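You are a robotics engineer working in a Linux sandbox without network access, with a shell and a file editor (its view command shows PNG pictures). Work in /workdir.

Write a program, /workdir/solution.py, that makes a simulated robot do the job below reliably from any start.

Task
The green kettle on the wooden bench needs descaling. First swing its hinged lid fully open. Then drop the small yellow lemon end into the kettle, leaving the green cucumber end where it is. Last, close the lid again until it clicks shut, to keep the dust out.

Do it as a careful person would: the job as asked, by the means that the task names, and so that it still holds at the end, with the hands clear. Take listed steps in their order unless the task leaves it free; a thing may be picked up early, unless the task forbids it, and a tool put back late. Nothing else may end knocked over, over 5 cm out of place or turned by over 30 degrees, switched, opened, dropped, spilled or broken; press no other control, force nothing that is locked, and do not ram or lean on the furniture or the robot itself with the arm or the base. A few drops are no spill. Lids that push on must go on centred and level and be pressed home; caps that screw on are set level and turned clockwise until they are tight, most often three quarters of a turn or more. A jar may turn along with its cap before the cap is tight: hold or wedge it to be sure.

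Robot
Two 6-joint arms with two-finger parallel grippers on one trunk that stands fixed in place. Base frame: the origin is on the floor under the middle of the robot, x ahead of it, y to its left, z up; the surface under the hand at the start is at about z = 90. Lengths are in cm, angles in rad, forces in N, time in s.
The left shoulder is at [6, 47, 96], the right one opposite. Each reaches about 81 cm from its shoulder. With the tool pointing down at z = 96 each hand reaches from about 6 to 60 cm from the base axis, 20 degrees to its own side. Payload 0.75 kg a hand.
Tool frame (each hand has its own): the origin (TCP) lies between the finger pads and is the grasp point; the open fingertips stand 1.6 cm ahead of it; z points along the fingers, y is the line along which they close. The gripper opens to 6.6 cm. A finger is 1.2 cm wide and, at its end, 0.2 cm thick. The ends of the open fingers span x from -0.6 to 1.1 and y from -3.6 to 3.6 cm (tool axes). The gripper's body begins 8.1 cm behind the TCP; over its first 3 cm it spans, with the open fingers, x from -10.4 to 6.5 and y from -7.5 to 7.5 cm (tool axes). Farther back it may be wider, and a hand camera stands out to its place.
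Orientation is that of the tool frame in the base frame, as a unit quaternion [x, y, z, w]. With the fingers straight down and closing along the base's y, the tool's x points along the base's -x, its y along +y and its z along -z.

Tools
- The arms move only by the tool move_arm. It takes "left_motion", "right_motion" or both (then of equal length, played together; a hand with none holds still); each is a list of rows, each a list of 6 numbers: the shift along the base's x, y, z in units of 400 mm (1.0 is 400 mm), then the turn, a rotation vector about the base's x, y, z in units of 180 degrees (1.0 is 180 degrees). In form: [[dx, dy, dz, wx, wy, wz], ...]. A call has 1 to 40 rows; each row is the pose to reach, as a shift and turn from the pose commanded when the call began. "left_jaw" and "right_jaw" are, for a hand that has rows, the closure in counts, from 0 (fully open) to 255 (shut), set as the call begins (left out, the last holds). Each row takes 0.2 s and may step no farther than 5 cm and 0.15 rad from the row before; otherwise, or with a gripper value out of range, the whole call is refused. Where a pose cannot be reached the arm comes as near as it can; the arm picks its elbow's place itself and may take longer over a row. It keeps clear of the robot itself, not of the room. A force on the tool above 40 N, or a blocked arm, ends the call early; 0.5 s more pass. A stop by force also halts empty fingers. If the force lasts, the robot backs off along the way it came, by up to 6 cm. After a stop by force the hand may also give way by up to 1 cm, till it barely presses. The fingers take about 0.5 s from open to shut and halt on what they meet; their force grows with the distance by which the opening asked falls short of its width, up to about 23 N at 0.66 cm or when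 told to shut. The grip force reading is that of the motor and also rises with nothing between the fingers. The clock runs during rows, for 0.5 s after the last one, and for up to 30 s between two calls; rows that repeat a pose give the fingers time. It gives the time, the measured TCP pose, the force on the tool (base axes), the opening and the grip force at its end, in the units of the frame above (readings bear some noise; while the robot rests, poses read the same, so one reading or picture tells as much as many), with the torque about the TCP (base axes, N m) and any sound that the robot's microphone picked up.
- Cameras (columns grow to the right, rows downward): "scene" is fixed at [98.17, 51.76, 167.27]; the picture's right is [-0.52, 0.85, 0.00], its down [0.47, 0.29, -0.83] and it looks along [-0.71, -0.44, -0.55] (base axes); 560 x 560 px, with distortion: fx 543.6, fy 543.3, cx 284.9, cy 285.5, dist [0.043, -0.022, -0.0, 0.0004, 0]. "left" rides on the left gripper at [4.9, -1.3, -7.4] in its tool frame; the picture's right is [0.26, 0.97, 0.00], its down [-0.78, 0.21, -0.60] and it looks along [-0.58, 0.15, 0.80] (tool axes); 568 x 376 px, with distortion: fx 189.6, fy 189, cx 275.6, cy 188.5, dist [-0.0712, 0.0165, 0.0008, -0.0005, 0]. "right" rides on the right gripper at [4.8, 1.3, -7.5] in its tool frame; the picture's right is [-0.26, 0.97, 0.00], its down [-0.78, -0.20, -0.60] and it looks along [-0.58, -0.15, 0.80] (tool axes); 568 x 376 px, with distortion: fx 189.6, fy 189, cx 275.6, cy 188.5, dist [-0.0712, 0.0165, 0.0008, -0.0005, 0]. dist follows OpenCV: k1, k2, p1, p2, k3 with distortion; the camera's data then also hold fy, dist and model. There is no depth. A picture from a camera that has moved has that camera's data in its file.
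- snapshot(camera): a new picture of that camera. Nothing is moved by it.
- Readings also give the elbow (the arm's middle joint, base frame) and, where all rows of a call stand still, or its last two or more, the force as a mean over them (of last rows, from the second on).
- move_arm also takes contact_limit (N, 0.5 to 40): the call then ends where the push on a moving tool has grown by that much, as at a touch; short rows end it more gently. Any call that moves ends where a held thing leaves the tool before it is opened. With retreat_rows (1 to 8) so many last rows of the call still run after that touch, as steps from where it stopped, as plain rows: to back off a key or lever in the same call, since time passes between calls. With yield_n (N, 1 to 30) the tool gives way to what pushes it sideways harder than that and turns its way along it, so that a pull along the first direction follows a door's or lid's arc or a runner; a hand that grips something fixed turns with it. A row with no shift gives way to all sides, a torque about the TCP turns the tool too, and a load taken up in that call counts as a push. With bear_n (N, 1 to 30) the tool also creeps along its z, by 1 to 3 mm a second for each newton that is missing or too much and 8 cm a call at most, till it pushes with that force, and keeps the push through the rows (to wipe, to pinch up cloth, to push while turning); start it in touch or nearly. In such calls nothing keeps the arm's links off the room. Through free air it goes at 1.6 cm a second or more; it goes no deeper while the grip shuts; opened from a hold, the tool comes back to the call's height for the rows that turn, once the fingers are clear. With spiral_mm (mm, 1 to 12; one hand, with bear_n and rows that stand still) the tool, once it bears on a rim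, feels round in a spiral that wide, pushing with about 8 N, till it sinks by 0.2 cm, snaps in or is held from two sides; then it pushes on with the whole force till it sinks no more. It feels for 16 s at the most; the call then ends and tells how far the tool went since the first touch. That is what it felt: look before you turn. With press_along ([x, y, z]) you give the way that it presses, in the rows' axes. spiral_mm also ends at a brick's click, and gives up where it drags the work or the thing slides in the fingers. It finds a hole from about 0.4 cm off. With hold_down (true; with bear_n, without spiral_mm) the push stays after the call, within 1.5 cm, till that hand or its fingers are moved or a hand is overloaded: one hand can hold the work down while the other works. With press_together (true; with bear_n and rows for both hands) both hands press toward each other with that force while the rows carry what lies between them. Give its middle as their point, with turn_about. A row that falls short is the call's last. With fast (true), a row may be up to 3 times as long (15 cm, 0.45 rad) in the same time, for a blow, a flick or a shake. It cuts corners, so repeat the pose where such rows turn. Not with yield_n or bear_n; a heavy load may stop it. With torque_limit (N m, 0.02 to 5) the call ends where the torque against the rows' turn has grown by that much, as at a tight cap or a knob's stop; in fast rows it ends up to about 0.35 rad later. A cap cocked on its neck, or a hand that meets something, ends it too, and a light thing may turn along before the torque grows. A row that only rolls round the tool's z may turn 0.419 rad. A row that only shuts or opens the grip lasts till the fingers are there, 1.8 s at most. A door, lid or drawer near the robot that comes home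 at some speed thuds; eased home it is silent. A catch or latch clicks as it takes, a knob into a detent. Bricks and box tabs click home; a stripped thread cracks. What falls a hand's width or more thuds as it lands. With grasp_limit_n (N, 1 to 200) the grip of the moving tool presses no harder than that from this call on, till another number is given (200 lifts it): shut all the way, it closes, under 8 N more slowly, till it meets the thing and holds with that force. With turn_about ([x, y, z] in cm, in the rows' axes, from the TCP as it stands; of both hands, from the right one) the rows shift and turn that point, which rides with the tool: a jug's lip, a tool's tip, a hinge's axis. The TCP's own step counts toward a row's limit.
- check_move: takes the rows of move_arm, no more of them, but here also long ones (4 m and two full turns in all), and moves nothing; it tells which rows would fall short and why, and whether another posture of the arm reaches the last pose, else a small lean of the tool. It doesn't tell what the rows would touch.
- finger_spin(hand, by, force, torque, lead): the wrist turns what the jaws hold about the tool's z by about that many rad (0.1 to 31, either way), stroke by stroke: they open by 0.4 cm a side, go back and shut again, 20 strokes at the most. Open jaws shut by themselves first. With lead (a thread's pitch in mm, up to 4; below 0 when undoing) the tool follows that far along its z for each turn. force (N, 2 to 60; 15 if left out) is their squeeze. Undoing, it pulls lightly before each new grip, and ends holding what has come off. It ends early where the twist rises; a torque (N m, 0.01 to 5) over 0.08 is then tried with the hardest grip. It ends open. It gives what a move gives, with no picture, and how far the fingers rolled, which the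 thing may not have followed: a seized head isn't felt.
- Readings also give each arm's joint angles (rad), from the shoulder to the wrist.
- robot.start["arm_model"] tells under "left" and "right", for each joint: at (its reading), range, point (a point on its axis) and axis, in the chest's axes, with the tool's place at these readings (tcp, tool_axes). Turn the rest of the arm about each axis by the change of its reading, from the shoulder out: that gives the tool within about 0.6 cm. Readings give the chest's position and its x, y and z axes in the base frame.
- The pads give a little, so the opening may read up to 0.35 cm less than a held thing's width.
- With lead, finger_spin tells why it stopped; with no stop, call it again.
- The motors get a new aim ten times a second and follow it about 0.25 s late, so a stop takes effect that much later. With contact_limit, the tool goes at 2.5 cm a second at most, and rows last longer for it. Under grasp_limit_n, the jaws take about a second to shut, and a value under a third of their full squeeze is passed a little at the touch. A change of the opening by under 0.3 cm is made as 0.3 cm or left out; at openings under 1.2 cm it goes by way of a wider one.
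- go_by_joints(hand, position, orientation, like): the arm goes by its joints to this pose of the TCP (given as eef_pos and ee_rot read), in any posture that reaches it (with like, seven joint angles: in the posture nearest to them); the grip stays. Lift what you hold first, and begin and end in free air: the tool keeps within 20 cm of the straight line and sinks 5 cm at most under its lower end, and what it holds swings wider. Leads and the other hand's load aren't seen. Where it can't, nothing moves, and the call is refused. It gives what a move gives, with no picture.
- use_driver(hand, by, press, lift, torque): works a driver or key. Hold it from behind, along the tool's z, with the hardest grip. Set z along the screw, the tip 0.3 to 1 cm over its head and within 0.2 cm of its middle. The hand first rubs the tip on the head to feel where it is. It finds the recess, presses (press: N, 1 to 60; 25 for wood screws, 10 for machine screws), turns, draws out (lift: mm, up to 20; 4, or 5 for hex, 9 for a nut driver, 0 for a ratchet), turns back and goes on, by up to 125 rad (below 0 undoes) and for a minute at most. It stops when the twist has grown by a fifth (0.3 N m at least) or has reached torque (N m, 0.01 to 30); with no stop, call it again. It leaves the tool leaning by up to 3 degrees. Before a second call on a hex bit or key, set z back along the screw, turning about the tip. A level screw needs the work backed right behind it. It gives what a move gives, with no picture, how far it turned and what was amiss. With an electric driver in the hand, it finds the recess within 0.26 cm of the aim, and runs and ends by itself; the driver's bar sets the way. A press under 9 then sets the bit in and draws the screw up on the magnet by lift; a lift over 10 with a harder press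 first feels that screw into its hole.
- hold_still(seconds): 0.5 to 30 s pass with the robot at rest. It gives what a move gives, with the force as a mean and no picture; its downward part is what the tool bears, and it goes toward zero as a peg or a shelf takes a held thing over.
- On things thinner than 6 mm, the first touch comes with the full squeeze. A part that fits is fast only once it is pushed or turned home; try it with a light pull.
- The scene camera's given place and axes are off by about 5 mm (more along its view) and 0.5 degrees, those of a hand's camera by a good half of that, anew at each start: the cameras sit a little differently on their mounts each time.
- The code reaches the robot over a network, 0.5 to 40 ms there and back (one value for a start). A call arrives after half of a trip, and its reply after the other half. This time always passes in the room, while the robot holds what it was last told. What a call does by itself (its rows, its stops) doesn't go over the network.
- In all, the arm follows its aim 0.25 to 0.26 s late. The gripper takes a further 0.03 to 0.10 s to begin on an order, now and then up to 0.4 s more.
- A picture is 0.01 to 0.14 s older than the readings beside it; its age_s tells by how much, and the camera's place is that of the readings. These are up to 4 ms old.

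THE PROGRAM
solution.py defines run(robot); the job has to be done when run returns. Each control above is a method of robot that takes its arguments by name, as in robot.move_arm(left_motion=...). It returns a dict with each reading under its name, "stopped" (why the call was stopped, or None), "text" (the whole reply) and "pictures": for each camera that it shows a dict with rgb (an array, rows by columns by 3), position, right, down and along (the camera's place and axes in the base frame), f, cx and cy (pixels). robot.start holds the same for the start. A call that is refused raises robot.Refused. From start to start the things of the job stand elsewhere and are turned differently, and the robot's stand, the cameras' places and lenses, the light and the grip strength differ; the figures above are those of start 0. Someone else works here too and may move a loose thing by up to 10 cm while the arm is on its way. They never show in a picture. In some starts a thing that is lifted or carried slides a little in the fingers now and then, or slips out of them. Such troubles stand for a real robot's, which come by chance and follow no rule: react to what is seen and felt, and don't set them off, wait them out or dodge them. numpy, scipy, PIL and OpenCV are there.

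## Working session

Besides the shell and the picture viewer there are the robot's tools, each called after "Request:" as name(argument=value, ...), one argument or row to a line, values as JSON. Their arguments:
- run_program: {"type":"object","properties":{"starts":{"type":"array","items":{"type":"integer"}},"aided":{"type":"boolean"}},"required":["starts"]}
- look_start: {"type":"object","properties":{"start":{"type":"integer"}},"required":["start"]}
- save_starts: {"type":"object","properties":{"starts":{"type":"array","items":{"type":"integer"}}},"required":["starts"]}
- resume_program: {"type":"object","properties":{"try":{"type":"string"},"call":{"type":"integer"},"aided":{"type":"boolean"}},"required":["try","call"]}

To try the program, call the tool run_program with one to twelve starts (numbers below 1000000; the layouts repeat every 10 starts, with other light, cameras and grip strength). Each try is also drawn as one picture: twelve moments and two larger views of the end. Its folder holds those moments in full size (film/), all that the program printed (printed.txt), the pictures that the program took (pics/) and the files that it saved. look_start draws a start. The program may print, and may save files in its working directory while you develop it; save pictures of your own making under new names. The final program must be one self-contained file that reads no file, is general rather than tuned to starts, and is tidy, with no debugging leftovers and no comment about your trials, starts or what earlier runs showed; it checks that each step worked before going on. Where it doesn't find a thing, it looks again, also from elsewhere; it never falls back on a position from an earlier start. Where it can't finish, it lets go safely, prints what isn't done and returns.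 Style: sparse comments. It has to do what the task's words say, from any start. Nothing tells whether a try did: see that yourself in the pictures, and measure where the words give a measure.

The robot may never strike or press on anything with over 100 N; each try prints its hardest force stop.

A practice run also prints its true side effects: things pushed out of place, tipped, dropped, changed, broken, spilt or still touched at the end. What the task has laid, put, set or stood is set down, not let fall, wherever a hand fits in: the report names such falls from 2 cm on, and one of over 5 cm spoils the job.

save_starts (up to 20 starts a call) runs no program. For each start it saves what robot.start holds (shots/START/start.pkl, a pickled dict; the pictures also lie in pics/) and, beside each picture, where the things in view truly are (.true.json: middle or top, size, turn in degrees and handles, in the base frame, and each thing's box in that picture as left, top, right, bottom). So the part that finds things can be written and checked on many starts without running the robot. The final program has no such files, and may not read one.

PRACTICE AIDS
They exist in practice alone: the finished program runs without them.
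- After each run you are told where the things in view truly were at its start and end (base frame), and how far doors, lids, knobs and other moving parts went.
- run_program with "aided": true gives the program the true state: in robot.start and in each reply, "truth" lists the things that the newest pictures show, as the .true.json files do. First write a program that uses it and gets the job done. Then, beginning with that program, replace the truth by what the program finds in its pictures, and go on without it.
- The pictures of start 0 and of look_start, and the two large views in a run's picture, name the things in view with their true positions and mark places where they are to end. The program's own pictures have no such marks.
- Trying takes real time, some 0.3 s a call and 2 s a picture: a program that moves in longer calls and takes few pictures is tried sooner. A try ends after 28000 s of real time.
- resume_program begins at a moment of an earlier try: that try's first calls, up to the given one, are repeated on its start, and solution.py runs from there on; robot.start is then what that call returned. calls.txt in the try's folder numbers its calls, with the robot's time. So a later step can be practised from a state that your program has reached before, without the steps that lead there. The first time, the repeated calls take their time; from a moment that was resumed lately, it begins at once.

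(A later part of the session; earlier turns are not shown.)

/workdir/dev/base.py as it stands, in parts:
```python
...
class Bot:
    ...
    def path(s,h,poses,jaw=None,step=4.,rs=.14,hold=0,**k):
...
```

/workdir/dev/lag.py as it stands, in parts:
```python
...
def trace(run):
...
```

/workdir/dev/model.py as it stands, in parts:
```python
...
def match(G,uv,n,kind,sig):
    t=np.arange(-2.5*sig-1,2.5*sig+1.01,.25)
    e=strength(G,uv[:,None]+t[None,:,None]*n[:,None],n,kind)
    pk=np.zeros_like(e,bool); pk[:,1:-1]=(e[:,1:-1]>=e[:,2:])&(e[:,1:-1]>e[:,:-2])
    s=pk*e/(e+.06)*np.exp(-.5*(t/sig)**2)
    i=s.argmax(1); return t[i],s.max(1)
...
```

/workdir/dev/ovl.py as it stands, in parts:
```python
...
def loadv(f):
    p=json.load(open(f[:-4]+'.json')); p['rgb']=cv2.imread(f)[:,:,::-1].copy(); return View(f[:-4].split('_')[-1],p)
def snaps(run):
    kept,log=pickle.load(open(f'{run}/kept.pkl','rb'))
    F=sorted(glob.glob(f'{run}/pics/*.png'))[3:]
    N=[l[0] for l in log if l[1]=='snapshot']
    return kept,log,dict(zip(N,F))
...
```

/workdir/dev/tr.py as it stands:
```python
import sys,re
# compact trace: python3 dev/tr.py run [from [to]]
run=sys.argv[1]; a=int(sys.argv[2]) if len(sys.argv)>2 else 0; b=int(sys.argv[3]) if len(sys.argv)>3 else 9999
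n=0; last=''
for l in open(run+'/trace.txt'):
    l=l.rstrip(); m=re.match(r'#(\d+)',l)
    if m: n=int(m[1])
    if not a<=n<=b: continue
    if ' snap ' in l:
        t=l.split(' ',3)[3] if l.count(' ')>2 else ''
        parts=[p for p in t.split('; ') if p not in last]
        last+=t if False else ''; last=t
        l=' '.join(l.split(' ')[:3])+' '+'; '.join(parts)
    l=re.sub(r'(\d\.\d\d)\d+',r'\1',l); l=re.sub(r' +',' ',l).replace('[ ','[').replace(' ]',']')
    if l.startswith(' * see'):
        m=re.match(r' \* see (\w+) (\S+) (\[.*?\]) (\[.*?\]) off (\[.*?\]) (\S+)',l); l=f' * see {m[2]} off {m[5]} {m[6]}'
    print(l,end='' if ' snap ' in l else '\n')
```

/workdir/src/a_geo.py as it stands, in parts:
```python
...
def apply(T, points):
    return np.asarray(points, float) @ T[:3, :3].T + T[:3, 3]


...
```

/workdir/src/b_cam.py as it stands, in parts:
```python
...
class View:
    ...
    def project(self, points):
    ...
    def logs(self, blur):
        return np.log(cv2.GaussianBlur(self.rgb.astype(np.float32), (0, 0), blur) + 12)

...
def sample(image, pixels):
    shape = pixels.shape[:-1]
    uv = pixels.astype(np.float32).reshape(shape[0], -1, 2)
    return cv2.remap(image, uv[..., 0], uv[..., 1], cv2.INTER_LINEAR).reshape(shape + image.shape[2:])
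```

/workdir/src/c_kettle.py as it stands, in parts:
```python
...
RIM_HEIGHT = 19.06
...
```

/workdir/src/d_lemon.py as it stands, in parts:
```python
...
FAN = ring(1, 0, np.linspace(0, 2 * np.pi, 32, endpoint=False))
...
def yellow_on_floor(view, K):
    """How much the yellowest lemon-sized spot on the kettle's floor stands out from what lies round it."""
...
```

```bash
cd /workdir; cat src/a_geo.py src/b_cam.py src/c_kettle.py src/d_lemon.py
```

```text
"""Open the kettle's lid, drop the lemon end in, and close the lid until it clicks.

Lengths are in cm and poses are 4x4 matrices. The arms' readings are off by several
degrees, so each hand measures what it is about to touch with its own camera.
"""
import contextlib
import itertools

import cv2
import numpy as np
from scipy.spatial.transform import Rotation

BENCH = 90.0
UP = np.array([0.0, 0.0, 1.0])


class Failed(Exception):
    pass


# ---------------------------------------------------------------- geometry

def pose(position=(0, 0, 0), rotation=np.eye(3)):
    T = np.eye(4)
    T[:3, :3], T[:3, 3] = rotation, position
    return T


def turn(vector):
    return Rotation.from_rotvec(vector).as_matrix()


def turn_between(A, B):
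    return Rotation.from_matrix(B[:3, :3] @ A[:3, :3].T).as_rotvec()


def apply(T, points):
    return np.asarray(points, float) @ T[:3, :3].T + T[:3, 3]


def shifted(T, by):
    return pose(by) @ T


def twist(d):
    return pose(d[:3], turn(d[3:6]))


def unit(v):
    return v / (np.linalg.norm(v, axis=-1, keepdims=True) + 1e-12)


def tool(position, heading, pitch, camera_up=False):
    """Tool pose with level jaws; heading and downward pitch of the fingers in degrees."""
    a, p = np.radians([heading, pitch])
    z = np.array([np.cos(p) * np.cos(a), np.cos(p) * np.sin(a), -np.sin(p)])
    y = np.array([-np.sin(a), np.cos(a), 0]) * (-1 if camera_up else 1)
    return pose(position, np.c_[np.cross(y, z), y, z])


# ---------------------------------------------------------------- pictures

# Outlines of the open fingers in the left hand's picture; the right hand's is its mirror image.
FINGERS = [[(0, 112), (60, 126), (128, 133), (216, 123), (221, 130), (218, 142), (178, 225), (135, 312),
            (120, 320), (84, 376), (0, 376)],
           [(330, 162), (337, 154), (348, 166), (440, 205), (470, 212), (545, 240), (568, 270), (568, 376),
            (385, 376), (364, 335), (345, 240)]]


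class View:
    def __init__(self, name, picture):
        self.name, self.rgb = name, np.asarray(picture["rgb"])
        self.eye = np.array(picture["position"], float)
        axes = np.array([picture["right"], picture["down"], picture["along"]], float).T
        self.pose = pose(self.eye, Rotation.from_matrix(axes).as_matrix())
        self.focal = np.array([picture["f"], picture.get("fy", picture["f"])])
        self.centre = np.array([picture["cx"], picture["cy"]])
        self.dist = np.array(picture.get("dist", np.zeros(5)), float)
        hidden = np.zeros(self.rgb.shape[:2], np.uint8)
        if name != "scene":
            for outline in FINGERS:
                if name == "right":
                    outline = [(551 - u if 0 < u < 568 else 568 - u, v + 3) for u, v in outline]
                cv2.fillPoly(hidden, [np.array(outline, np.int32)], 1)
        self.free = 1 - cv2.dilate(hidden, np.ones((13, 13), np.uint8)).astype(np.float32)

    def project(self, points):
        c = (np.asarray(points, float) - self.eye) @ self.pose[:3, :3]
        depth = np.maximum(c[..., 2], 0.01)
        x, y = np.clip(c[..., 0] / depth, -3, 3), np.clip(c[..., 1] / depth, -3, 3)
        k1, k2, p1, p2, k3 = self.dist
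        r = np.minimum(x * x + y * y, 4)
        g = 1 + r * (k1 + r * (k2 + r * k3))
        bent = [x * g + 2 * p1 * x * y + p2 * (r + 2 * x * x), y * g + p1 * (r + 2 * y * y) + 2 * p2 * x * y]
        return np.stack(bent, -1) * self.focal + self.centre

    def rays(self, pixels):
        flat = (np.asarray(pixels, float).reshape(-1, 1, 2) - self.centre) / self.focal
        flat = cv2.undistortPoints(flat, np.eye(3), self.dist).reshape(-1, 2)
        return unit(np.c_[flat, np.ones(len(flat))]) @ self.pose[:3, :3].T

    def logs(self, blur):
        return np.log(cv2.GaussianBlur(self.rgb.astype(np.float32), (0, 0), blur) + 12)

    def gradients(self, blur):
        r, g, b = np.moveaxis(self.logs(blur), 2, 0)
        channels = np.dstack([(r + g + b) / 3, 2.5 * (g - r), 1.5 * (r - b)])
        return [cv2.Sobel(channels, -1, dx, 1 - dx, scale=1 / 8) * self.free[..., None] for dx in (1, 0)]

    def doubt(self, frame):
        """Covariance of the twist by which this camera's pose error displaces a frame."""
        if self.name == "scene":
            pivot, shift, angle = self.eye, 0.6, 0.01
        else:
            pivot, shift, angle = apply(self.pose, [0, 0, 9]), 1.0, 0.06
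        lever = apply(np.linalg.inv(frame), pivot)
        modes = np.diag([shift] * 3 + [angle] * 3)
        modes[:3, 3:] = angle * np.cross(lever, np.eye(3)).T
        return modes @ modes.T


def sample(image, pixels):
    shape = pixels.shape[:-1]
    uv = pixels.astype(np.float32).reshape(shape[0], -1, 2)
    return cv2.remap(image, uv[..., 0], uv[..., 1], cv2.INTER_LINEAR).reshape(shape + image.shape[2:])


# ---------------------------------------------------------------- the kettle

# The kettle's frame: origin under the body's axis, x towards the handle, z up.
HINGE = np.array([6.1, 0, 19.9])
KNOB = np.array([-1.3, 0, 22.15])
RIM_HEIGHT = 19.06
SHUT, AJAR, FULLY_OPEN = 0.0, 2.9, 82.0  # lid angles; at AJAR it rests on its catch
TAPER = 0.1
ANY, DARK, LIGHT, GREEN = range(4)
HANDLE = np.array([(7.2, 17.5), (8.3, 17.65), (9.3, 17.75), (10.45, 17.55), (11.4, 16.9), (12.05, 15.95)]
                  + [(12.3 + 0.049 * i, 14.8 - 0.99 * i) for i in range(9)]
                  + [(12.45, 5.7), (11.8, 4.75), (10.85, 4.1), (9.7, 3.9), (8.6, 3.55)])


def lid_pose(angle):
    return pose(HINGE, turn([0, np.radians(angle), 0])) @ pose(-HINGE)


def wall(z):
    return 7.85 - TAPER * z


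def spout(bearing):
    return np.exp(-(np.abs(np.pi - np.abs(bearing)) / 0.29) ** 1.72)


def ring(radius, z, bearing, x=0.0):
    return np.c_[x + radius * np.cos(bearing), radius * np.sin(bearing), z + 0 * bearing]


def in_kettle(points, angle):
    x, y, z = np.moveaxis(points, -1, 0)
    bulge = 2.15 * spout(np.arctan2(y, x)) * np.clip((z - 15.5) / 4, 0, 1) ** 2
    inside = (z > 0) & (z < RIM_HEIGHT + 0.15) & (np.hypot(x, y) < wall(z) + bulge - 0.06)
    x, y, z = np.moveaxis(apply(np.linalg.inv(lid_pose(angle)), points), -1, 0)
    r = np.hypot(x, y)
    inside |= (r < 5.82) & (x > -4.24) & (z > 19.18) & (z < 20.43 - 0.7 * (r / 5.5) ** 2)
    return inside | (np.hypot(x - KNOB[0], y) < 1) & (np.abs(z - KNOB[2]) < 0.3)


def kettle_edges(eye, angle):
    """Edges seen from eye: points, outward normals, kinds of contrast, and which belong to the lid."""
    parts = []

    def add(points, thickness, outward, kind, lid=False, backed=None):
        outward = np.asarray(outward, float)
        if lid:
            points, outward = apply(lid_pose(angle), points), outward @ lid_pose(angle)[:3, :3].T
        normal = unit(np.cross(np.gradient(points, axis=0), points - eye))
        normal *= np.sign((normal * outward).sum(1, keepdims=True) + 1e-12)
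        points = points + thickness * normal
        sight = unit(eye - points)[:, None] * np.arange(0.5, 22, 0.35)[None, :, None]
        near = (points + 0.1 * normal)[:, None]
        seen = ~in_kettle(near + sight, angle).any(1)
        if backed is not None:
            seen &= in_kettle(near - sight, angle).any(1) == backed
        parts.append((points[seen], normal[seen], np.full(seen.sum(), kind), np.full(seen.sum(), lid)))

    shut = angle < 30
    facing = np.arctan2(eye[1], eye[0])
    half = np.arccos(np.clip(wall(eye[2]) / np.hypot(*eye[:2]), -0.9, 0.9))
    fan = np.linspace(-1, 1, 30)
    b = facing + 0.85 * half * fan
    add(ring(7.75, 1.03, b), 0, ring(1, -0.3, b), LIGHT)
    b = facing + 0.8 * min(half, 1.4) * fan
    add(ring(7.88, 0, b), 0, ring(1, -0.3, b), DARK)
    z = np.linspace(2.5, 16.5, 15)
    for b in (facing - half + 0 * z, facing + half + 0 * z):
        add(ring(wall(z), z, b), 0, ring(1, 0, b), ANY)
    b = (facing + 1.25 * fan + np.pi) % (2 * np.pi) - np.pi
    add(ring(5.98 + 2.16 * spout(b), 18.78 + 0.23 * spout(b), b), 0, ring(-0.3, 1, b), GREEN, backed=True)
    b = np.arange(-0.75, 0.76, 0.0875) if shut else np.arange(-2.7, 2.71, 0.0875)
    b = (b + 2 * np.pi) % (2 * np.pi) - np.pi
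    add(ring(5.77 + 2.15 * spout(b), RIM_HEIGHT + 0.23 * spout(b), b), 0.12, ring(1, 0, b), ANY, backed=False)
    b = np.linspace(-2.35, 2.35, 56)
    add(ring(5.61, 19.48, b, 0.07), 0.29, ring(1, 0, b), ANY, lid=True, backed=False)
    y = np.linspace(-2.8, 2.8, 12)
    add(np.c_[0 * y - 4.14, y, 0 * y + 19.6], 0.2, [-1, 0, 0], LIGHT if angle < 10 else ANY, lid=True)
    b = np.linspace(0, 2 * np.pi, 18, endpoint=False)
    add(ring(0.85, KNOB[2], b, KNOB[0]), 0.3, ring(1, 0, b), ANY, lid=True)
    handle = np.insert(HANDLE, 1, 0, axis=1)
    across = np.cross(np.gradient(handle, axis=0), handle - eye)
    add(handle, 1.03, across, DARK)
    add(handle, 1.03, -across, DARK)
    return [np.concatenate(column) for column in zip(*parts)]


def outline(view, K, angle):
    points, normals, kinds, on_lid = kettle_edges(apply(np.linalg.inv(K), view.eye), angle)
    pixels = view.project(apply(K, points))
    across = unit(view.project(apply(K, points + 0.05 * normals)) - pixels)
    return points, pixels, across, kinds, on_lid


def contrast(gradients, pixels, across, kinds):
    g = sample(gradients[0], pixels) * across[:, None, :1] + sample(gradients[1], pixels) * across[:, None, 1:]
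    by_kind = [np.linalg.norm(g, axis=-1), g[..., 0], -g[..., 0], -g[..., 1]]
    return np.maximum(np.choose(kinds[:, None], by_kind), 0)


def nearest_edges(gradients, pixels, across, kinds, width):
    steps = np.arange(-2.5 * width - 1, 2.5 * width + 1.01, 0.25)
    e = contrast(gradients, pixels[:, None] + steps[None, :, None] * across[:, None], across, kinds)
    peak = (e >= np.roll(e, -1, 1)) & (e > np.roll(e, 1, 1))
    score = peak * e / (e + 0.06) * np.exp(-0.5 * (steps / width) ** 2)
    return steps[score.argmax(1)], score.max(1)


def pixel_slopes(view, K, d, points):
    base = view.project(apply(K @ twist(d), points))
    return np.stack([view.project(apply(K @ twist(d + 1e-4 * e), points)) - base for e in np.eye(6)], -1) / 1e-4


def rough_fits(view, K, angle, stiffness, span):
    """Twists of K that put the outline on edges, found by sliding, scaling and rolling it in the picture."""
    gradients = view.gradients(1.5)
    points, pixels, across, kinds, _ = outline(view, K, angle)
    grid = np.arange(-span, span + 1, 2)
    slides = np.stack(np.meshgrid(grid, grid), -1).reshape(-1, 2)
    middle, tries = np.median(pixels, axis=0), []
    for scale in (0.9, 0.95, 1, 1.05, 1.1):
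        for roll in (-0.1, -0.05, 0, 0.05, 0.1):
            placed = scale * (pixels - middle) @ turn([0, 0, roll])[:2, :2] + middle
            e = contrast(gradients, placed[:, None] + slides, across, kinds)
            score = (e / (e + 0.05)).mean(0)
            tries.append((score.max(), placed + slides[score.argmax()]))
    twists = []
    for _, placed in sorted(tries, key=lambda t: -t[0])[:3]:
        d = np.zeros(6)
        for _ in range(4):
            J = pixel_slopes(view, K, d, points).reshape(-1, 6)
            miss = (placed - view.project(apply(K @ twist(d), points))).ravel()
            d = d + np.linalg.solve(0.002 * J.T @ J + stiffness, 0.002 * J.T @ miss - stiffness @ d)
        twists.append(d)
    return twists


def fit_kettle(view, K, angle, doubt, span=0):
    """Best pose near K for the edges in the picture, and how well they match (0 to 1)."""
    stiffness, gradients = np.linalg.inv(doubt), view.gradients(0.8)
    best = (K, 0.0)
    for d in [np.zeros(6)] + (rough_fits(view, K, angle, stiffness, span) if span else []):
        for width in (4, 4, 3, 3, 2, 2, 2, 1.5):
            points, pixels, across, kinds, _ = outline(view, K @ twist(d), angle)
            offset, score = nearest_edges(gradients, pixels, across, kinds, width)
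            J = (pixel_slopes(view, K, d, points) * across[..., None]).sum(1)
            step = np.zeros(6)
            for _ in range(4):
                weight = (score / max(1, width / 2)) ** 2 / (1 + ((offset - J @ step) / (width / 2)) ** 2)
                step = np.linalg.solve(J.T @ (J * weight[:, None]) + stiffness,
                                       J.T @ (weight * offset) - stiffness @ d)
            d = d + step
        in_view = sample(view.free, pixels[None])[0].sum()
        match = score.sum() / max(in_view, 0.6 * len(score), 60)
        if match > best[1]:
            best = (K @ twist(d), match)
    return best


def search_kettle(view, angle):
    """Kettle pose from a picture alone: green patches of its size propose places, the edges decide."""
    r, g, b = np.moveaxis(view.logs(1.2), 2, 0)
    green = ((g - r > 0.03) & (g - b > 0.08) & (g - b < 0.75)).astype(np.float32) * view.free
    dark = (np.maximum(np.maximum(r, g), b) < np.log(110)).astype(np.float32) * view.free * (1 - green)
    places = np.array([(x, y, BENCH) for x in range(24, 76) for y in range(-50, 51)], float)
    facing = np.arctan2(*(view.eye - places).T[1::-1])

    def share(mask, spots):
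        points = [places + ring(radius, z, facing + bearing) for radius, z, bearing in spots]
        return sample(mask, view.project(np.stack(points, 1))).mean(1)

    score = (share(green, [(wall(z), z, b) for z in (3, 7, 11, 15, 17) for b in (-1, -0.5, 0, 0.5, 1)])
             + 0.5 * share(dark, [(radius, 20, b) for radius in (2, 4) for b in range(6)])
             - 0.5 * share(green, [(wall(z) + 2, z, b) for z in (3, 9, 15) for b in (-1.5, 1.5)]))
    gradients = view.gradients(1.5)
    grid = np.arange(-8, 9, 2)
    slides = np.stack(np.meshgrid(grid, grid), -1).reshape(-1, 2)
    guesses = []
    for _ in range(3):
        place = places[score.argmax()]
        if score.max() < 0.45:
            break
        score[np.linalg.norm(places - place, axis=1) < 6] = 0
        for yaw in range(0, 360, 15):
            K = pose(place, turn(np.radians(yaw) * UP))
            _, pixels, across, kinds, _ = outline(view, K, angle)
            e = contrast(gradients, pixels[:, None] + slides, across, kinds)
            guesses.append(((e / (e + 0.05)).mean(0).max(), K))
    on_bench = np.diag([3, 3, 0, 0, 0, 0.2]) ** 2
    span = 10 if view.name == "scene" else 20
    fits = [fit_kettle(view, K, angle, view.doubt(K) + on_bench, span)
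            for _, K in sorted(guesses, key=lambda guess: -guess[0])[:4]]
    return max(fits, key=lambda fit: fit[1], default=(None, 0.0))


def lid_angle(view, K):
    """The angle of a nearly shut lid."""
    gradients = view.gradients(0.8)

    def support(angle):
        _, pixels, across, kinds, on_lid = outline(view, K, angle)
        score = nearest_edges(gradients, pixels, across, kinds, 1.5)[1][on_lid]
        return score.sum() / max(sample(view.free, pixels[None])[0][on_lid].sum(), 25)

    return max(np.arange(-2, 8, 0.5), key=support)


def standing(K, eye):
    """K stood upright on the bench without changing where it appears from eye."""
    foot = eye + (K[:3, 3] - eye) * (BENCH - eye[2]) / (K[2, 3] - eye[2])
    return pose(foot, turn(UP * np.arctan2(K[1, 0], K[0, 0])))


# ---------------------------------------------------------------- the lemon and cucumber ends

FAN = ring(1, 0, np.linspace(0, 2 * np.pi, 32, endpoint=False))
END_SHAPE = np.vstack([radius * FAN + z * UP for radius, z in ((1.36, 0), (1.12, 1.28), (0.47, 1.6))])


def patch(pixels):
    m = cv2.moments(cv2.convexHull(np.float32(pixels)))
    area = max(m["m00"], 1e-6)
    return np.array([m["m10"], m["m01"]]) / area, area


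def rim_of(view, middle, radius):
    """Points round a coloured patch where its tint falls off fastest."""
    tint = cv2.GaussianBlur(view.rgb @ np.float32([-1, 2, -1]), (0, 0), 0.6)
    steps = np.arange(0.5 * radius, 1.5 * radius + 1, 0.2)
    profile = sample(tint, middle + steps[None, :, None] * FAN[:, None, :2])
    fall = (profile[:, :-4] - profile[:, 4:]) * np.exp(-5 * (steps[2:-2] / radius - 1) ** 2)
    reach = steps[2:-2][fall.argmax(1)]
    reach = np.median([np.roll(reach, shift) for shift in (-1, 0, 1)], axis=0)
    return middle + reach[:, None] * FAN[:, :2]


def range_end(view, middle, area):
    """Where an end piece stands that has this middle and area in the picture."""
    sight = view.rays(middle)[0]
    place = view.eye + sight * view.focal[0] * 2.5 / np.sqrt(area) - 0.8 * UP
    for _ in range(4):
        drawn_middle, drawn_area = patch(view.project(place + END_SHAPE))
        away = np.linalg.norm(place + 0.8 * UP - view.eye)
        place += away * (sight * np.sqrt(drawn_area / area) - view.rays(drawn_middle)[0])
    return place


def find_ends(view, K, yellow):
    """Yellow or green end pieces on the bench, the most vivid first; reflections in the kettle don't count."""
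    r, g, b = np.moveaxis(view.logs(0.6), 2, 0)
    tint = 2 * g - b - r
    mask = (r - g > -0.12) & (tint > 0.65) if yellow else (r - g < -0.14) & (g - b > 0.4)
    _, labels, stats, _ = cv2.connectedComponentsWithStats(mask.astype(np.uint8), connectivity=4)
    found = []
    for label in np.flatnonzero(stats[1:, cv2.CC_STAT_AREA] >= 25) + 1:
        v, u = np.nonzero(labels == label)
        middle, area = patch(np.c_[u, v])
        radius, vividness = np.sqrt(len(u) / np.pi), np.median(tint[v, u])
        if len(u) < 0.8 * area or max(np.ptp(u), np.ptp(v)) > 2.2 * min(np.ptp(u), np.ptp(v)):
            continue
        around = np.percentile(sample(tint, (middle + 1.8 * radius * FAN[:, :2])[None]), 70)
        if vividness < max(0.88, 2 * around) or np.percentile((r - g)[v, u], 25) > 0.24:
            continue
        place = range_end(view, *patch(rim_of(view, middle, radius)))
        stretch = (BENCH - view.eye[2]) / min(place[2] - view.eye[2], -1e-6)
        if not 0.7 < stretch < 1.25:
            continue
        if yellow and np.linalg.norm(place - view.eye) < 25:
            stretch = (1 + stretch) / 2
        place = view.eye + (place - view.eye) * stretch
        x, y, z = apply(np.linalg.inv(K), np.linspace(place, view.eye, 100)).T
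        hidden = (np.hypot(x, y) < wall(z) - 1.2) & (z < RIM_HEIGHT)
        if 15 < place[0] < 66 and abs(place[1]) < 60 and not hidden.any():
            found.append((vividness, place))
    return [place for _, place in sorted(found, key=lambda end: -end[0])]


def yellow_at(view, point):
    """The share of lemon colour close round a point."""
    r, g, b = np.moveaxis(view.logs(0.6), 2, 0)
    yellow = np.float32((r - g > -0.12) & (2 * g - b - r > 0.65))
    spots = np.concatenate([radius * FAN for radius in (0.3, 0.6, 0.9)]) @ view.pose[:3, :3].T
    return sample(yellow, view.project(point + spots)[None]).mean()


def yellow_on_floor(view, K):
    """How much the yellowest lemon-sized spot on the kettle's floor stands out from what lies round it."""
    grid = np.arange(-6, 6.1, 0.3)
    spots = np.array([(x, y, 2.5) for x in grid for y in grid if np.hypot(x, y) < 6])
    eye = apply(np.linalg.inv(K), view.eye)
    at_rim = spots + (eye - spots) * (RIM_HEIGHT - 2.5) / (eye[2] - 2.5)
    spots = spots[np.hypot(*at_rim[:, :2].T) < 5.2]
    if not len(spots):
        return 0.0
    middle, around = (sample(view.rgb.astype(np.float32), view.project(apply(K, spots[:, None] + radius * FAN)))
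                      for radius in (0.7, 2.1))
    yellow = [0.5, 0.5, -1]
    lead = np.percentile(middle @ yellow, 20, axis=1) - np.percentile(around @ yellow, 75, axis=1)
    return lead.max() / (np.median(middle) + 12)
```

```bash
cd /workdir; python3 dev/tr.py runs/018_start3 25 92 | cut -c1-190; ls runs/018_start3 runs/018_start3/pics | head -80
```

```text
#25 move r [44.9 -0.68 112.86] F [7. 5. -1.] op 1.84
 * pull 12 1.1 1.84
#26 move r [44.98 -0.7 113.08] F [2. 2. -4.] op 1.84
 * pull 14 2.9 1.84
#27 move r [45.62 -0.74 114.43] F [-22. -12. -4.] op 1.84
 * ease to 2
#28 move r [46.4 -0.91 115.68] F [-24. -17. -3.] op 1.92
#29 move r [48.6 -0.96 117.5] F [-22. -18. -3.] op 1.87
 * swing 40 40.2 56.03 1.87
#30 snap scene lid 40.5; lem [30.6, 9.9, 90.9] 4.0; ket [49.4, -1.2, 99.8] -1.0#31 move r [52.19 -1.12 118.51] F [-23. -19. -2.] op 1.87
 * swing 65 66.5 57.90 1.87
#32 snap scene lid 67.4#33 move r [54.11 -1.14 118.37] F [-29. -22. -3.] op 1.86
 * swing 79.0 79.6 58.64 1.86
#34 snap scene lid 81.3#35 move r [54.2 -1.15 118.34] F [-24. -19. -1.] op 1.86
 * swing 82.0 80.3 58.60 1.86
#36 snap scene lid 82.0#37 move r [54.27 -1.09 118.38] F [22. 11. 8.] op 1.86 stopped in row 4 (right hand): the force on the tool passed its limit at 40 N (the readings are from after the s
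 * swing 85.0 80.6 58.73 1.86
#38 snap scene #39 move r [54.27 -1.07 118.19] F [-4. -2. -1.] op 6.6
#40 move r [55.36 -12.51 116.73] F [28. 10. 2.] op 6.6
 * resync True [0.19 -28.99 0. 9.94 -2.79 -4.33 -6.49]
#41 go_b r [55.39 -12.49 116.43] F [-1. 0. 3.] op 6.6
#42 move l [39.57 -1. 114.05] F [2. -0. -7.] op 0.0
#43 move l [36.39 11.81 118.32] F [12. -10. 5.] op 0.0
 * resync True [2.31 -23.72 0. 16.47 2.1 0.65 -4.64]
#44 go_b l [36.39 11.81 118.25] F [0. -1. 5.] op 0.0
#45 move r [41.45 -18.16 121.8] F [18. 4. 7.] op 6.6
#46 snap right  * see 82.0 off [0.14 0.67 -0.18] 0.70/0.59
#47 snap scene #48 snap right  * see 82.0 off [-0.02 -0.02 0.01] 0.70/0.58
#49 go_b l [34.62 10.88 114.21] F [-10. 10. -8.] op 0.0
#50 go_b l [35.57 10.96 114.27] F [-8. 10. -9.] op 0.0
#51 move l [35.51 10.78 114.59] F [-6. 7. -7.] op 6.58
#52 snap left  * see 82.0 off [0.71 -0.55 0.42] 0.68/0.58
#53 move l [28.22 15.28 105.63] F [9. -11. 4.] op 6.58
#54 snap left  * lemon 15 True [31.05 9.98 89.97] [array([40.93, 25.35, 90.])]
#55 move l [28.66 13.41 99.51] F [1. 0. 6.] op 6.58
#56 snap left  * lemon 8 True [30.85 9.98 90.02] [array([41.03, 25.24, 90.])]
#57 move l [29.68 11.77 95.05] F [1. -1. 8.] op 6.58
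#58 snap left  * lemon 3.5 True [30.68 10.01 90.06] [array([41.03, 25.24, 90.])]
#59 move l [29.75 11.34 93.92] F [-1. 3. 5.] op 5.38
#60 move l [30.26 10.63 91.95] F [-6. 12. 0.] op 5.38
#61 move l [30.29 10.39 92.02] F [-4. 4. 4.] op 2.53
 * grasp [-0.16 -0.11 0.01] 2.53
#62 move l [30.29 10.57 96.] F [-1. 1. -1.] op 0.0 stopped in row 5 (left hand): the held thing left the tool; the commanded pose is now the measured one
#63 snap left lem [30.6, 10.2, 90.9] 2.0 * in hand 0.0
#64 move l [30.33 10.59 96.01] F [-1. 3. -2.] op 5.41
#65 move l [28.93 12.61 112.26] F [-1. -1. -9.] op 5.41
 * resync True [0.4 -29.39 0. 7.6 0.5 -5.61 2.13]
#66 go_b l [28.91 12.67 112.23] F [-0. -1. 5.] op 5.41
#67 snap scene #68 snap left #69 snap scene #70 snap right  * see 82.0 off [0.01 0.03 -0.01] 0.70/0.57
#71 move l [36.17 10.15 115.24] F [-3. 2. 4.] op 6.6
#72 snap left  * see 82.0 off [0.24 -0.11 -0.] 0.70/0.54
#73 move l [28. 15.59 105.55] F [10. -12. 2.] op 6.6
#74 snap left  * lemon 15 True [31.11 10.27 89.93] [array([41.05, 25.34, 90.])]
#75 move l [28.85 13.42 99.09] F [0. -2. 7.] op 6.6
#76 snap left  * lemon 8 True [30.82 10.32 90.05] [array([41.05, 25.34, 90.])]
#77 move l [29.84 12.17 95.09] F [1. -1. 7.] op 6.6
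#78 snap left  * lemon 3.5 True [30.7 10.33 90.05] [array([41.05, 25.34, 90.])]
#79 move l [29.9 11.75 93.77] F [2. -2. 6.] op 5.48
#80 move l [30.39 10.98 92.12] F [-7. 10. 2.] op 5.48
#81 move l [30.51 10.75 92.19] F [-4. 3. 3.] op 2.42
 * grasp [-0.31 0.08 -0.12] 2.42
#82 move l [30.3 11.11 95.78] F [-0. -1. -10.] op 2.42
#83 snap left lem [30.5, 10.7, 94.5] 1.0 * in hand 0.72
#84 move l [39.72 6.32 113.77] F [-11. 11. -8.] op 2.44
#85 snap right lem [40.4, 5.6, 112.9] 8.0 * see 82.0 off [0.02 0.07 -0.04] 0.70/0.57
#86 move l [45.45 -0.45 113.47] F [-14. 18. -11.] op 2.44
#87 move l [45.51 -0.56 111.64] F [13. -16. 8.] op 2.44
#88 snap scene lem [46.2, -1.2, 110.7] 8.0#89 move l [45.5 -0.57 111.62] F [13. -15. 8.] op 4.44 ['heard: thud']
#90 move l [45.44 -0.48 114.1] F [-14. 19. -12.] op 4.44
#91 move l [34.09 13.3 117.04] F [10. -11. 6.] op 4.44
#92 snap right lem [48.0, -1.9, 92.3] 31.0 * see 82.0 off [-0. -0.03 0.] 0.70/0.57
runs/018_start3:
calls.txt
film
film.png
kept.pkl
pics
printed.txt
solution.py
trace.txt

runs/018_start3/pics:
000_left.json
000_left.png
000_right.json
000_right.png
000_scene.json
000_scene.png
001_scene.json
001_scene.png
007_right.json
007_right.png
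011_left.json
011_left.png
013_left.json
013_left.png
016_left.json
016_left.png
022_right.json
022_right.png
024_right.json
024_right.png
037_scene.json
037_scene.png
039_scene.json
039_scene.png
041_scene.json
041_scene.png
043_scene.json
043_scene.png
045_scene.json
045_scene.png
055_right.json
055_right.png
056_scene.json
056_scene.png
057_right.json
057_right.png
062_left.json
062_left.png
064_left.json
064_left.png
067_left.json
067_left.png
069_left.json
069_left.png
075_left.json
075_left.png
080_scene.json
080_scene.png
081_left.json
081_left.png
082_scene.json
082_scene.png
083_right.json
083_right.png
085_left.json
085_left.png
088_left.json
088_left.png
090_left.json
090_left.png
092_left.json
092_left.png
098_left.json
098_left.png
101_right.json
101_right.png
104_scene.json
104_scene.png
108_right.json
```

```bash
cd /workdir; cat dev/floor.py; python3 dev/floor.py runs/018_start1 runs/018_start3 runs/018_start5 runs/018_start6; for s in 1 3 5 6; do grep -E "lem \[.*92\.[0-9]\]" runs/018_start$s/trace.txt | head -1| cut -c1-150; done
```

```text
import sys; sys.path.insert(0,'/workdir/dev')
from ovl import *
exec(open('/workdir/src/d_lemon.py').read())
import re
ims=[]
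for run in sys.argv[1:]:
  kept,log,F=snaps(run); L=open(run+'/trace.txt').read().split('\n')
  for i,l in enumerate(L):
    if '* inside' not in l: continue
    n=int(re.match(r'#(\d+)',L[i-1])[1]) if 'snap' in L[i-1] else int(re.match(r'#(\d+)',L[i-1])[1])+1
    K=[k for k in kept if k[0]==n][0][2]; v=loadv(F[n])
    g=np.arange(-9,9.01,.1); X,Y=np.meshgrid(g,g)
    im=cv2.resize(sample(v.rgb,v.project(apply(K,np.stack([X,Y,0*X+2.5],-1)))),(250,250))
    cv2.putText(im,f'{run[-7:]} #{n} {yellow_on_floor(v,K):.2f}',(3,14),0,.5,(0,255,255)); ims.append(im)
    print(run,n,L[i-1][:90],apply(np.linalg.inv(K),v.eye))
sheet(ims,5)
runs/018_start1 79 #79 snap right lid 81.9; lem [47.2, -2.7, 92.3] 37.0; ket [49.3, -1.2, 99.8] -1.0 [-1.57 -0.9  37.04]
runs/018_start3 95 #95 snap right lid 82.0; lem [48.0, -1.9, 92.3] 31.0; ket [49.4, -1.2, 99.8] -1.0 [-2.23 -0.86 36.99]
runs/018_start5 80 #80 snap left lid 81.7; lem [45.4, 1.6, 92.3] -13.0; ket [49.5, 3.8, 99.8] -1.0 [-2.19  0.8  36.98]
runs/018_start6 74 #74 snap right lid 82.0; lem [47.8, -3.0, 92.3] 115.0; ket [49.4, -1.1, 99.8] -1.0 [-1.76 -0.93 36.79]
#77 snap right lid 81.9; lem [47.2, -2.7, 92.3] 37.0; ket [49.3, -1.2, 99.8] -1.0
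#92 snap right lid 82.0; lem [48.0, -1.9, 92.3] 31.0; ket [49.4, -1.2, 99.8] -1.0
#78 snap left lid 81.7; lem [45.4, 1.6, 92.3] -13.0; ket [49.5, 3.8, 99.8] -1.0
#72 snap right lid 82.0; lem [47.8, -3.0, 92.3] 115.0; ket [49.4, -1.1, 99.8] -1.0
```

View /tmp/m.png

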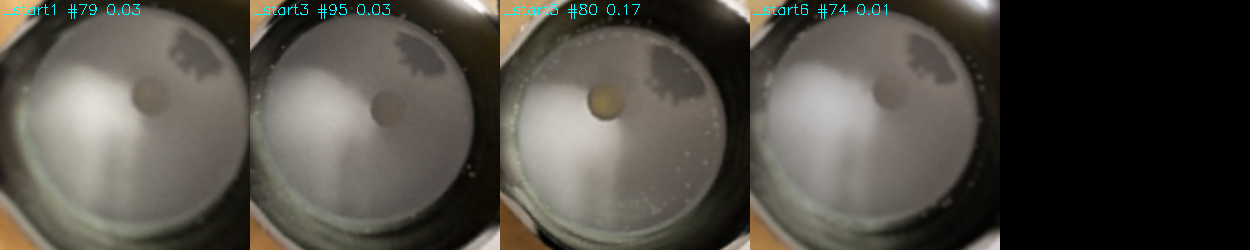

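```bash
cd /workdir; grep -l "inside" runs/*/trace.txt | xargs -n1 dirname | tr '\n' ' '; echo; python3 dev/floor.py $(grep -l "inside" runs/*/trace.txt | xargs -n1 dirname) | cut -c1-160
```

```text
runs/014_start0 runs/015_start0 runs/015_start2 runs/016_start1 runs/016_start2 runs/016_start4 runs/017_start1 runs/017_start3 runs/017_start4 runs/018_start1 runs/018_start3 runs/018_start5 runs/018_start6 Traceback (most recent call last):
  File "/workdir/dev/floor.py", line 11, in <module>
    K=[k for k in kept if k[0]==n][0][2]; v=loadv(F[n])
      ~~~~~~~~~~~~~~~~~~~~~~~~~~~~^^^
IndexError: list index out of range
```

```bash
cd /workdir; cat dev/ovl.py; python3 dev/floor.py runs/015_start0 runs/015_start2 runs/016_start{1,2,4} runs/017_start{1,3,4} runs/018_start{1,3,5,6} | cut -c1-160
```

```text
import sys,pickle,glob,json,os
exec(''.join(open(f'/workdir/src/{n}.py').read() for n in ('a_geo','b_cam','c_kettle')))
np.set_printoptions(precision=2,suppress=True,linewidth=200)
def loadv(f):
    p=json.load(open(f[:-4]+'.json')); p['rgb']=cv2.imread(f)[:,:,::-1].copy(); return View(f[:-4].split('_')[-1],p)
def snaps(run):
    kept,log=pickle.load(open(f'{run}/kept.pkl','rb'))
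    F=sorted(glob.glob(f'{run}/pics/*.png'))[3:]
    N=[l[0] for l in log if l[1]=='snapshot']
    return kept,log,dict(zip(N,F))
def draw(v,K=None,angle=0,size=500,tag='',box=None,pts=None,gamma=.65):
    if K is not None:
        _,uv,_,kinds,_=outline(v,K,angle)
        if box is None:
            u=np.clip(uv,0,v.rgb.shape[1::-1]); box=(*((u.max(0)+u.min(0))/2),np.ptp(u,axis=0).max()/2+12)
    cx,cy,e=box; s=size/(2*e)
    im=cv2.warpAffine(v.rgb,np.array([[s,0,(e-cx+.5)*s-.5],[0,s,(e-cy+.5)*s-.5]]),(size,size),flags=cv2.INTER_CUBIC)
    im=(255*(im/255.)**gamma).astype(np.uint8)
    col=[(255,0,0),(0,255,255),(255,255,0),(255,0,255)]
    def dot(u,c): 
        if np.abs(u).max()<3000: cv2.circle(im,tuple(int(x*16) for x in (u-[cx-e,cy-e]+.5)*s-.5),18,c,-1,cv2.LINE_AA,4)
    if K is not None:
        for u,k in zip(uv,kinds): dot(u,col[k])
    for u in (pts if pts is not None else []): dot(u,(0,255,0))
    cv2.putText(im,tag,(3,14),0,.5,(255,255,255)); return im
def sheet(ims,cols,out='/tmp/m.png'):
    h=max(i.shape[0] for i in ims); w=max(i.shape[1] for i in ims)
    M=np.zeros((h*((len(ims)+cols-1)//cols),w*cols,3),np.uint8)
    for k,i in enumerate(ims): M[h*(k//cols):h*(k//cols)+i.shape[0],w*(k%cols):w*(k%cols)+i.shape[1]]=i
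    cv2.imwrite(out,M[:,:,::-1])
if __name__=='__main__':
    run=sys.argv[1]; kept,log,F=snaps(run); ims=[]
    K={k[0]:k for k in kept}
    for n in (map(int,sys.argv[2:]) if len(sys.argv)>2 else K):
        v=loadv(F[n])
        ims.append(draw(v,K[n][2],K[n][3],tag=f'#{n} {v.name}') if n in K else draw(v,box=(276,170,110) if v.name!='scene' else (280,280,280),tag=f'#{n} {v.name}'))
    sheet(ims,3)
runs/015_start0 75 #75 snap right lid 82.0; lem [44.6, -0.8, 92.3] -75.0; ket [49.4, -1.1, 99.8] 0.0 [-1.82 -0.61 36.93]
runs/015_start2 66 #66 snap left lid 81.9; lem [46.6, 2.7, 92.3] -85.0; ket [49.2, 4.3, 99.8] 2.0 [-1.78  0.77 37.08]
runs/015_start2 69 #69 snap left lid 81.9; lem [46.6, 2.7, 92.3] -85.0; ket [49.2, 4.3, 99.8] 2.0 [-3.3   3.4  36.72]
runs/016_start1 69 #69 snap left lid 81.9; lem [41.4, 31.5, 90.9] 61.0; ket [49.0, -0.2, 99.8] 6.0 [-1.85  0.88 36.97]
runs/016_start1 72 #72 snap left lid 81.9; lem [41.4, 31.5, 90.9] 61.0; ket [49.0, -0.2, 99.8] 6.0 [-3.46  3.39 37.08]
runs/016_start1 106 #106 snap left lid 81.9; lem [46.8, -2.7, 92.3] 13.0; ket [49.0, -0.2, 99.8] 6.0 [-1.64  0.78 36.79]
runs/016_start2 42 #42 snap left lid 81.9; lem [34.4, 18.2, 90.9] -87.0; ket [49.3, 4.2, 99.8] 2.0 [-1.85  0.9  36.8 ]
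runs/016_start2 45 #45 snap left lid 81.9; lem [34.4, 18.2, 90.9] -87.0; ket [49.3, 4.2, 99.8] 2.0 [-3.43  3.5  37.04]
runs/016_start2 77 #77 snap left lid 81.9; lem [46.9, 2.6, 92.3] -67.0; ket [49.3, 4.2, 99.8] 2.0 [-1.75  0.7  36.65]
runs/016_start4 41 #41 snap right lid 82.0; lem [33.9, 17.8, 90.9] 15.0; ket [49.3, -11.3, 99.8] -2.0 [-1.78 -0.99 37.14]
runs/016_start4 44 #44 snap right lid 82.0; lem [33.9, 17.8, 90.9] 15.0; ket [49.3, -11.3, 99.8] -2.0 [-3.47 -3.42 37.17]
runs/016_start4 70 #70 snap right lid 82.0; lem [49.6, -15.4, 92.3] 19.0; ket [49.3, -11.3, 99.8] -2.0 [-1.7  -0.94 36.86]
runs/016_start4 73 #73 snap right lid 82.0; lem [49.6, -15.4, 92.3] 19.0; ket [49.3, -11.3, 99.8] -2.0 [-3.54 -3.5  37.01]
runs/017_start1 74 #74 snap left lid 81.9; lem [46.0, -1.9, 92.3] 26.0; ket [49.1, -0.5, 99.8] 4.0 [-1.84  0.97 36.69]
runs/017_start3 80 #80 snap right lid 81.9; lem [46.1, -2.3, 92.3] 15.0; ket [49.4, -1.2, 99.8] -1.0 [-1.68 -0.84 36.83]
runs/017_start4 65 #65 snap right lid 82.0; lem [49.5, -15.8, 92.3] 22.0; ket [49.4, -11.1, 99.8] 0.0 [-1.86 -1.08 37.06]
runs/017_start4 68 #68 snap right lid 82.0; lem [49.5, -15.8, 92.3] 22.0; ket [49.4, -11.1, 99.8] 0.0 [-3.38 -3.42 36.99]
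runs/018_start1 79 #79 snap right lid 81.9; lem [47.2, -2.7, 92.3] 37.0; ket [49.3, -1.2, 99.8] -1.0 [-1.57 -0.9  37.04]
runs/018_start3 95 #95 snap right lid 82.0; lem [48.0, -1.9, 92.3] 31.0; ket [49.4, -1.2, 99.8] -1.0 [-2.23 -0.86 36.99]
runs/018_start5 80 #80 snap left lid 81.7; lem [45.4, 1.6, 92.3] -13.0; ket [49.5, 3.8, 99.8] -1.0 [-2.19  0.8  36.98]
runs/018_start6 74 #74 snap right lid 82.0; lem [47.8, -3.0, 92.3] 115.0; ket [49.4, -1.1, 99.8] -1.0 [-1.76 -0.93 36.79]
```

View /tmp/m.png

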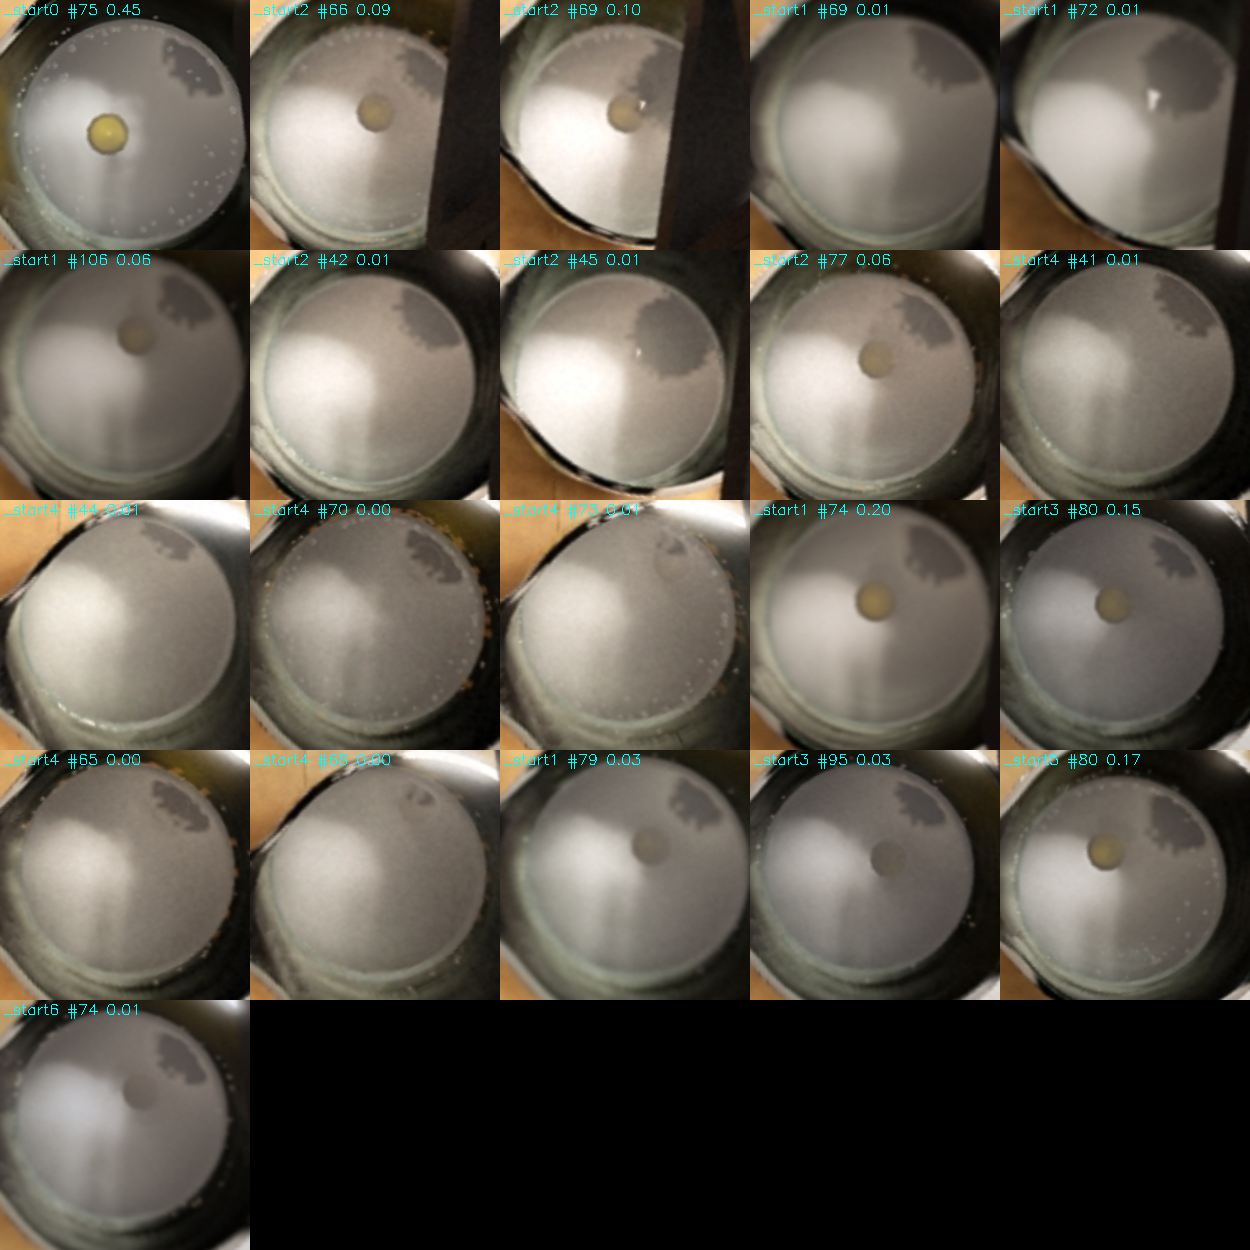

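```bash
cd /workdir; cat > dev/floor2.py <<'EOF'
import sys; sys.path.insert(0,'/workdir/dev')
from ovl import *
exec(open('/workdir/src/d_lemon.py').read())
import re
def disc(view,K,pc=25,ri=0.95,ro=1.75,w=(0,0,1),blur=0.7):
    grid = np.arange(-6, 6.1, 0.2)
    spots = np.array([(x, y, 2.5) for x in grid for y in grid if np.hypot(x, y) < 6])
    eye = apply(np.linalg.inv(K), view.eye)
    at_rim = spots + (eye - spots) * (RIM_HEIGHT - 2.5) / (eye[2] - 2.5)
    spots = spots[np.hypot(*at_rim[:, :2].T) < 5.2]
    L=view.logs(blur)@np.float32(w)
    a,b=(sample(L,view.project(apply(K,spots[:,None]+r*FAN))) for r in (ri,ro))
    s=np.percentile(b-a,pc,axis=1)
    return s.max(),spots[s.argmax()][:2]
for run in sys.argv[1:]:
  kept,log,F=snaps(run); L=open(run+'/trace.txt').read().split('\n')
  for i,l in enumerate(L):
    if '* inside' not in l: continue
    n=int(re.match(r'#(\d+)',L[i-1])[1]) if 'snap' in L[i-1] else int(re.match(r'#(\d+)',L[i-1])[1])+1
    K=[k for k in kept if k[0]==n][0][2]; v=loadv(F[n])
    print(run[5:],n,'IN ' if '92.3]' in L[i-1] else 'out',f'{yellow_on_floor(v,K):.3f}',*[f'{s:.3f} {p}' for s,p in (disc(v,K),disc(v,K,10,1.0,1.6),disc(v,K,25,.8,1.8,(-1,0,1)),disc(v,K,20,.9,1.7,(-1,-1,3)))])
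EOF
python3 dev/floor2.py runs/015_start0 runs/015_start2 runs/016_start{1,2,4} runs/017_start{1,3,4} runs/018_start{1,3,5,6}
```

```text
015_start0 75 IN  0.453 0.504 [-1.2  0.8] 0.317 [-1.2  0.8] 0.505 [-1.2  0.6] 1.288 [-1.2  0.6]
015_start2 66 IN  0.094 0.171 [ 0.  -0.8] 0.130 [ 0.2 -1. ] 0.152 [-0.2 -0.6] 0.394 [-0.2 -0.8]
015_start2 69 IN  0.100 0.159 [-0.2 -0.6] 0.058 [ 0.2 -0.6] 0.146 [-0.4 -0.6] 0.315 [-0.2 -0.6]
016_start1 69 out 0.006 0.006 [1.8 4.4] -0.006 [2.2 4.6] 0.004 [1.8 4.2] 0.002 [1.8 4.2]
016_start1 72 out 0.007 0.026 [ 5.2 -2. ] -0.011 [4.4 3.4] 0.005 [ 5.6 -0.4] 0.012 [ 5.6 -1.8]
016_start1 106 IN  0.063 0.126 [ 0.8 -2.6] 0.090 [ 0.8 -2.8] 0.107 [ 0.6 -2.6] 0.262 [ 0.8 -2.8]
016_start2 42 out 0.011 0.026 [ 4.4 -2.8] 0.002 [ 4.4 -2.6] 0.013 [-4.6 -3.6] 0.039 [ 4.4 -2.8]
016_start2 45 out 0.015 0.037 [ 4.8 -1.2] 0.010 [ 5.  -1.8] 0.012 [ 0.2 -5.6] 0.020 [ 4.4 -1. ]
016_start2 77 IN  0.065 0.145 [ 0.  -0.8] 0.113 [ 0.2 -1. ] 0.122 [-0.2 -0.8] 0.311 [ 0. -1.]
016_start4 41 out 0.007 0.017 [ 4.6 -3.8] -0.004 [5.8 1.2] 0.007 [-5.2  2.4] 0.005 [-2.6  5.4]
016_start4 44 out 0.005 0.025 [1.4 5.8] 0.004 [4.6 3.8] 0.007 [3.8 4.4] 0.014 [5. 3.]
016_start4 70 IN  0.004 0.041 [ 3.2 -4.2] 0.020 [ 3.4 -4.2] 0.022 [ 3.4 -4.2] 0.063 [ 3.2 -4.2]
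016_start4 73 IN  0.009 0.041 [2.6 5.2] 0.017 [2.6 5.2] 0.020 [ 3.4 -4.4] 0.048 [ 3.2 -4.6]
017_start1 74 IN  0.202 0.191 [ 0.2 -1.6] 0.150 [ 0.2 -1.8] 0.280 [-0.2 -1.6] 0.582 [ 0.  -1.6]
017_start3 80 IN  0.155 0.119 [-1.  -1.2] 0.070 [-0.8 -1.6] 0.207 [-1.  -1.4] 0.428 [-1.  -1.4]
017_start4 65 IN  0.002 0.052 [ 2.8 -5. ] 0.021 [ 2.8 -5.2] 0.017 [ 2.8 -5. ] 0.072 [ 2.8 -5.2]
017_start4 68 IN  0.003 0.066 [ 2.8 -5. ] 0.021 [ 2.8 -5. ] 0.024 [ 2.8 -4.8] 0.074 [ 2.6 -5. ]
018_start1 79 IN  0.031 0.122 [ 1.8 -2.2] 0.089 [ 2.  -2.2] 0.068 [ 1.6 -1.8] 0.185 [ 1.8 -1.8]
018_start3 95 IN  0.028 0.125 [ 0.8 -1. ] 0.087 [ 0.8 -1. ] 0.060 [ 0.8 -0.8] 0.206 [ 0.8 -1. ]
018_start5 80 IN  0.165 0.182 [-1.4 -1.6] 0.132 [-1.4 -1.6] 0.221 [-1.6 -1.6] 0.502 [-1.6 -1.6]
018_start6 74 IN  0.007 0.095 [ 1.  -2.2] 0.070 [ 1.  -2.4] 0.028 [ 0.8 -2.4] 0.123 [ 1.  -2.2]
```

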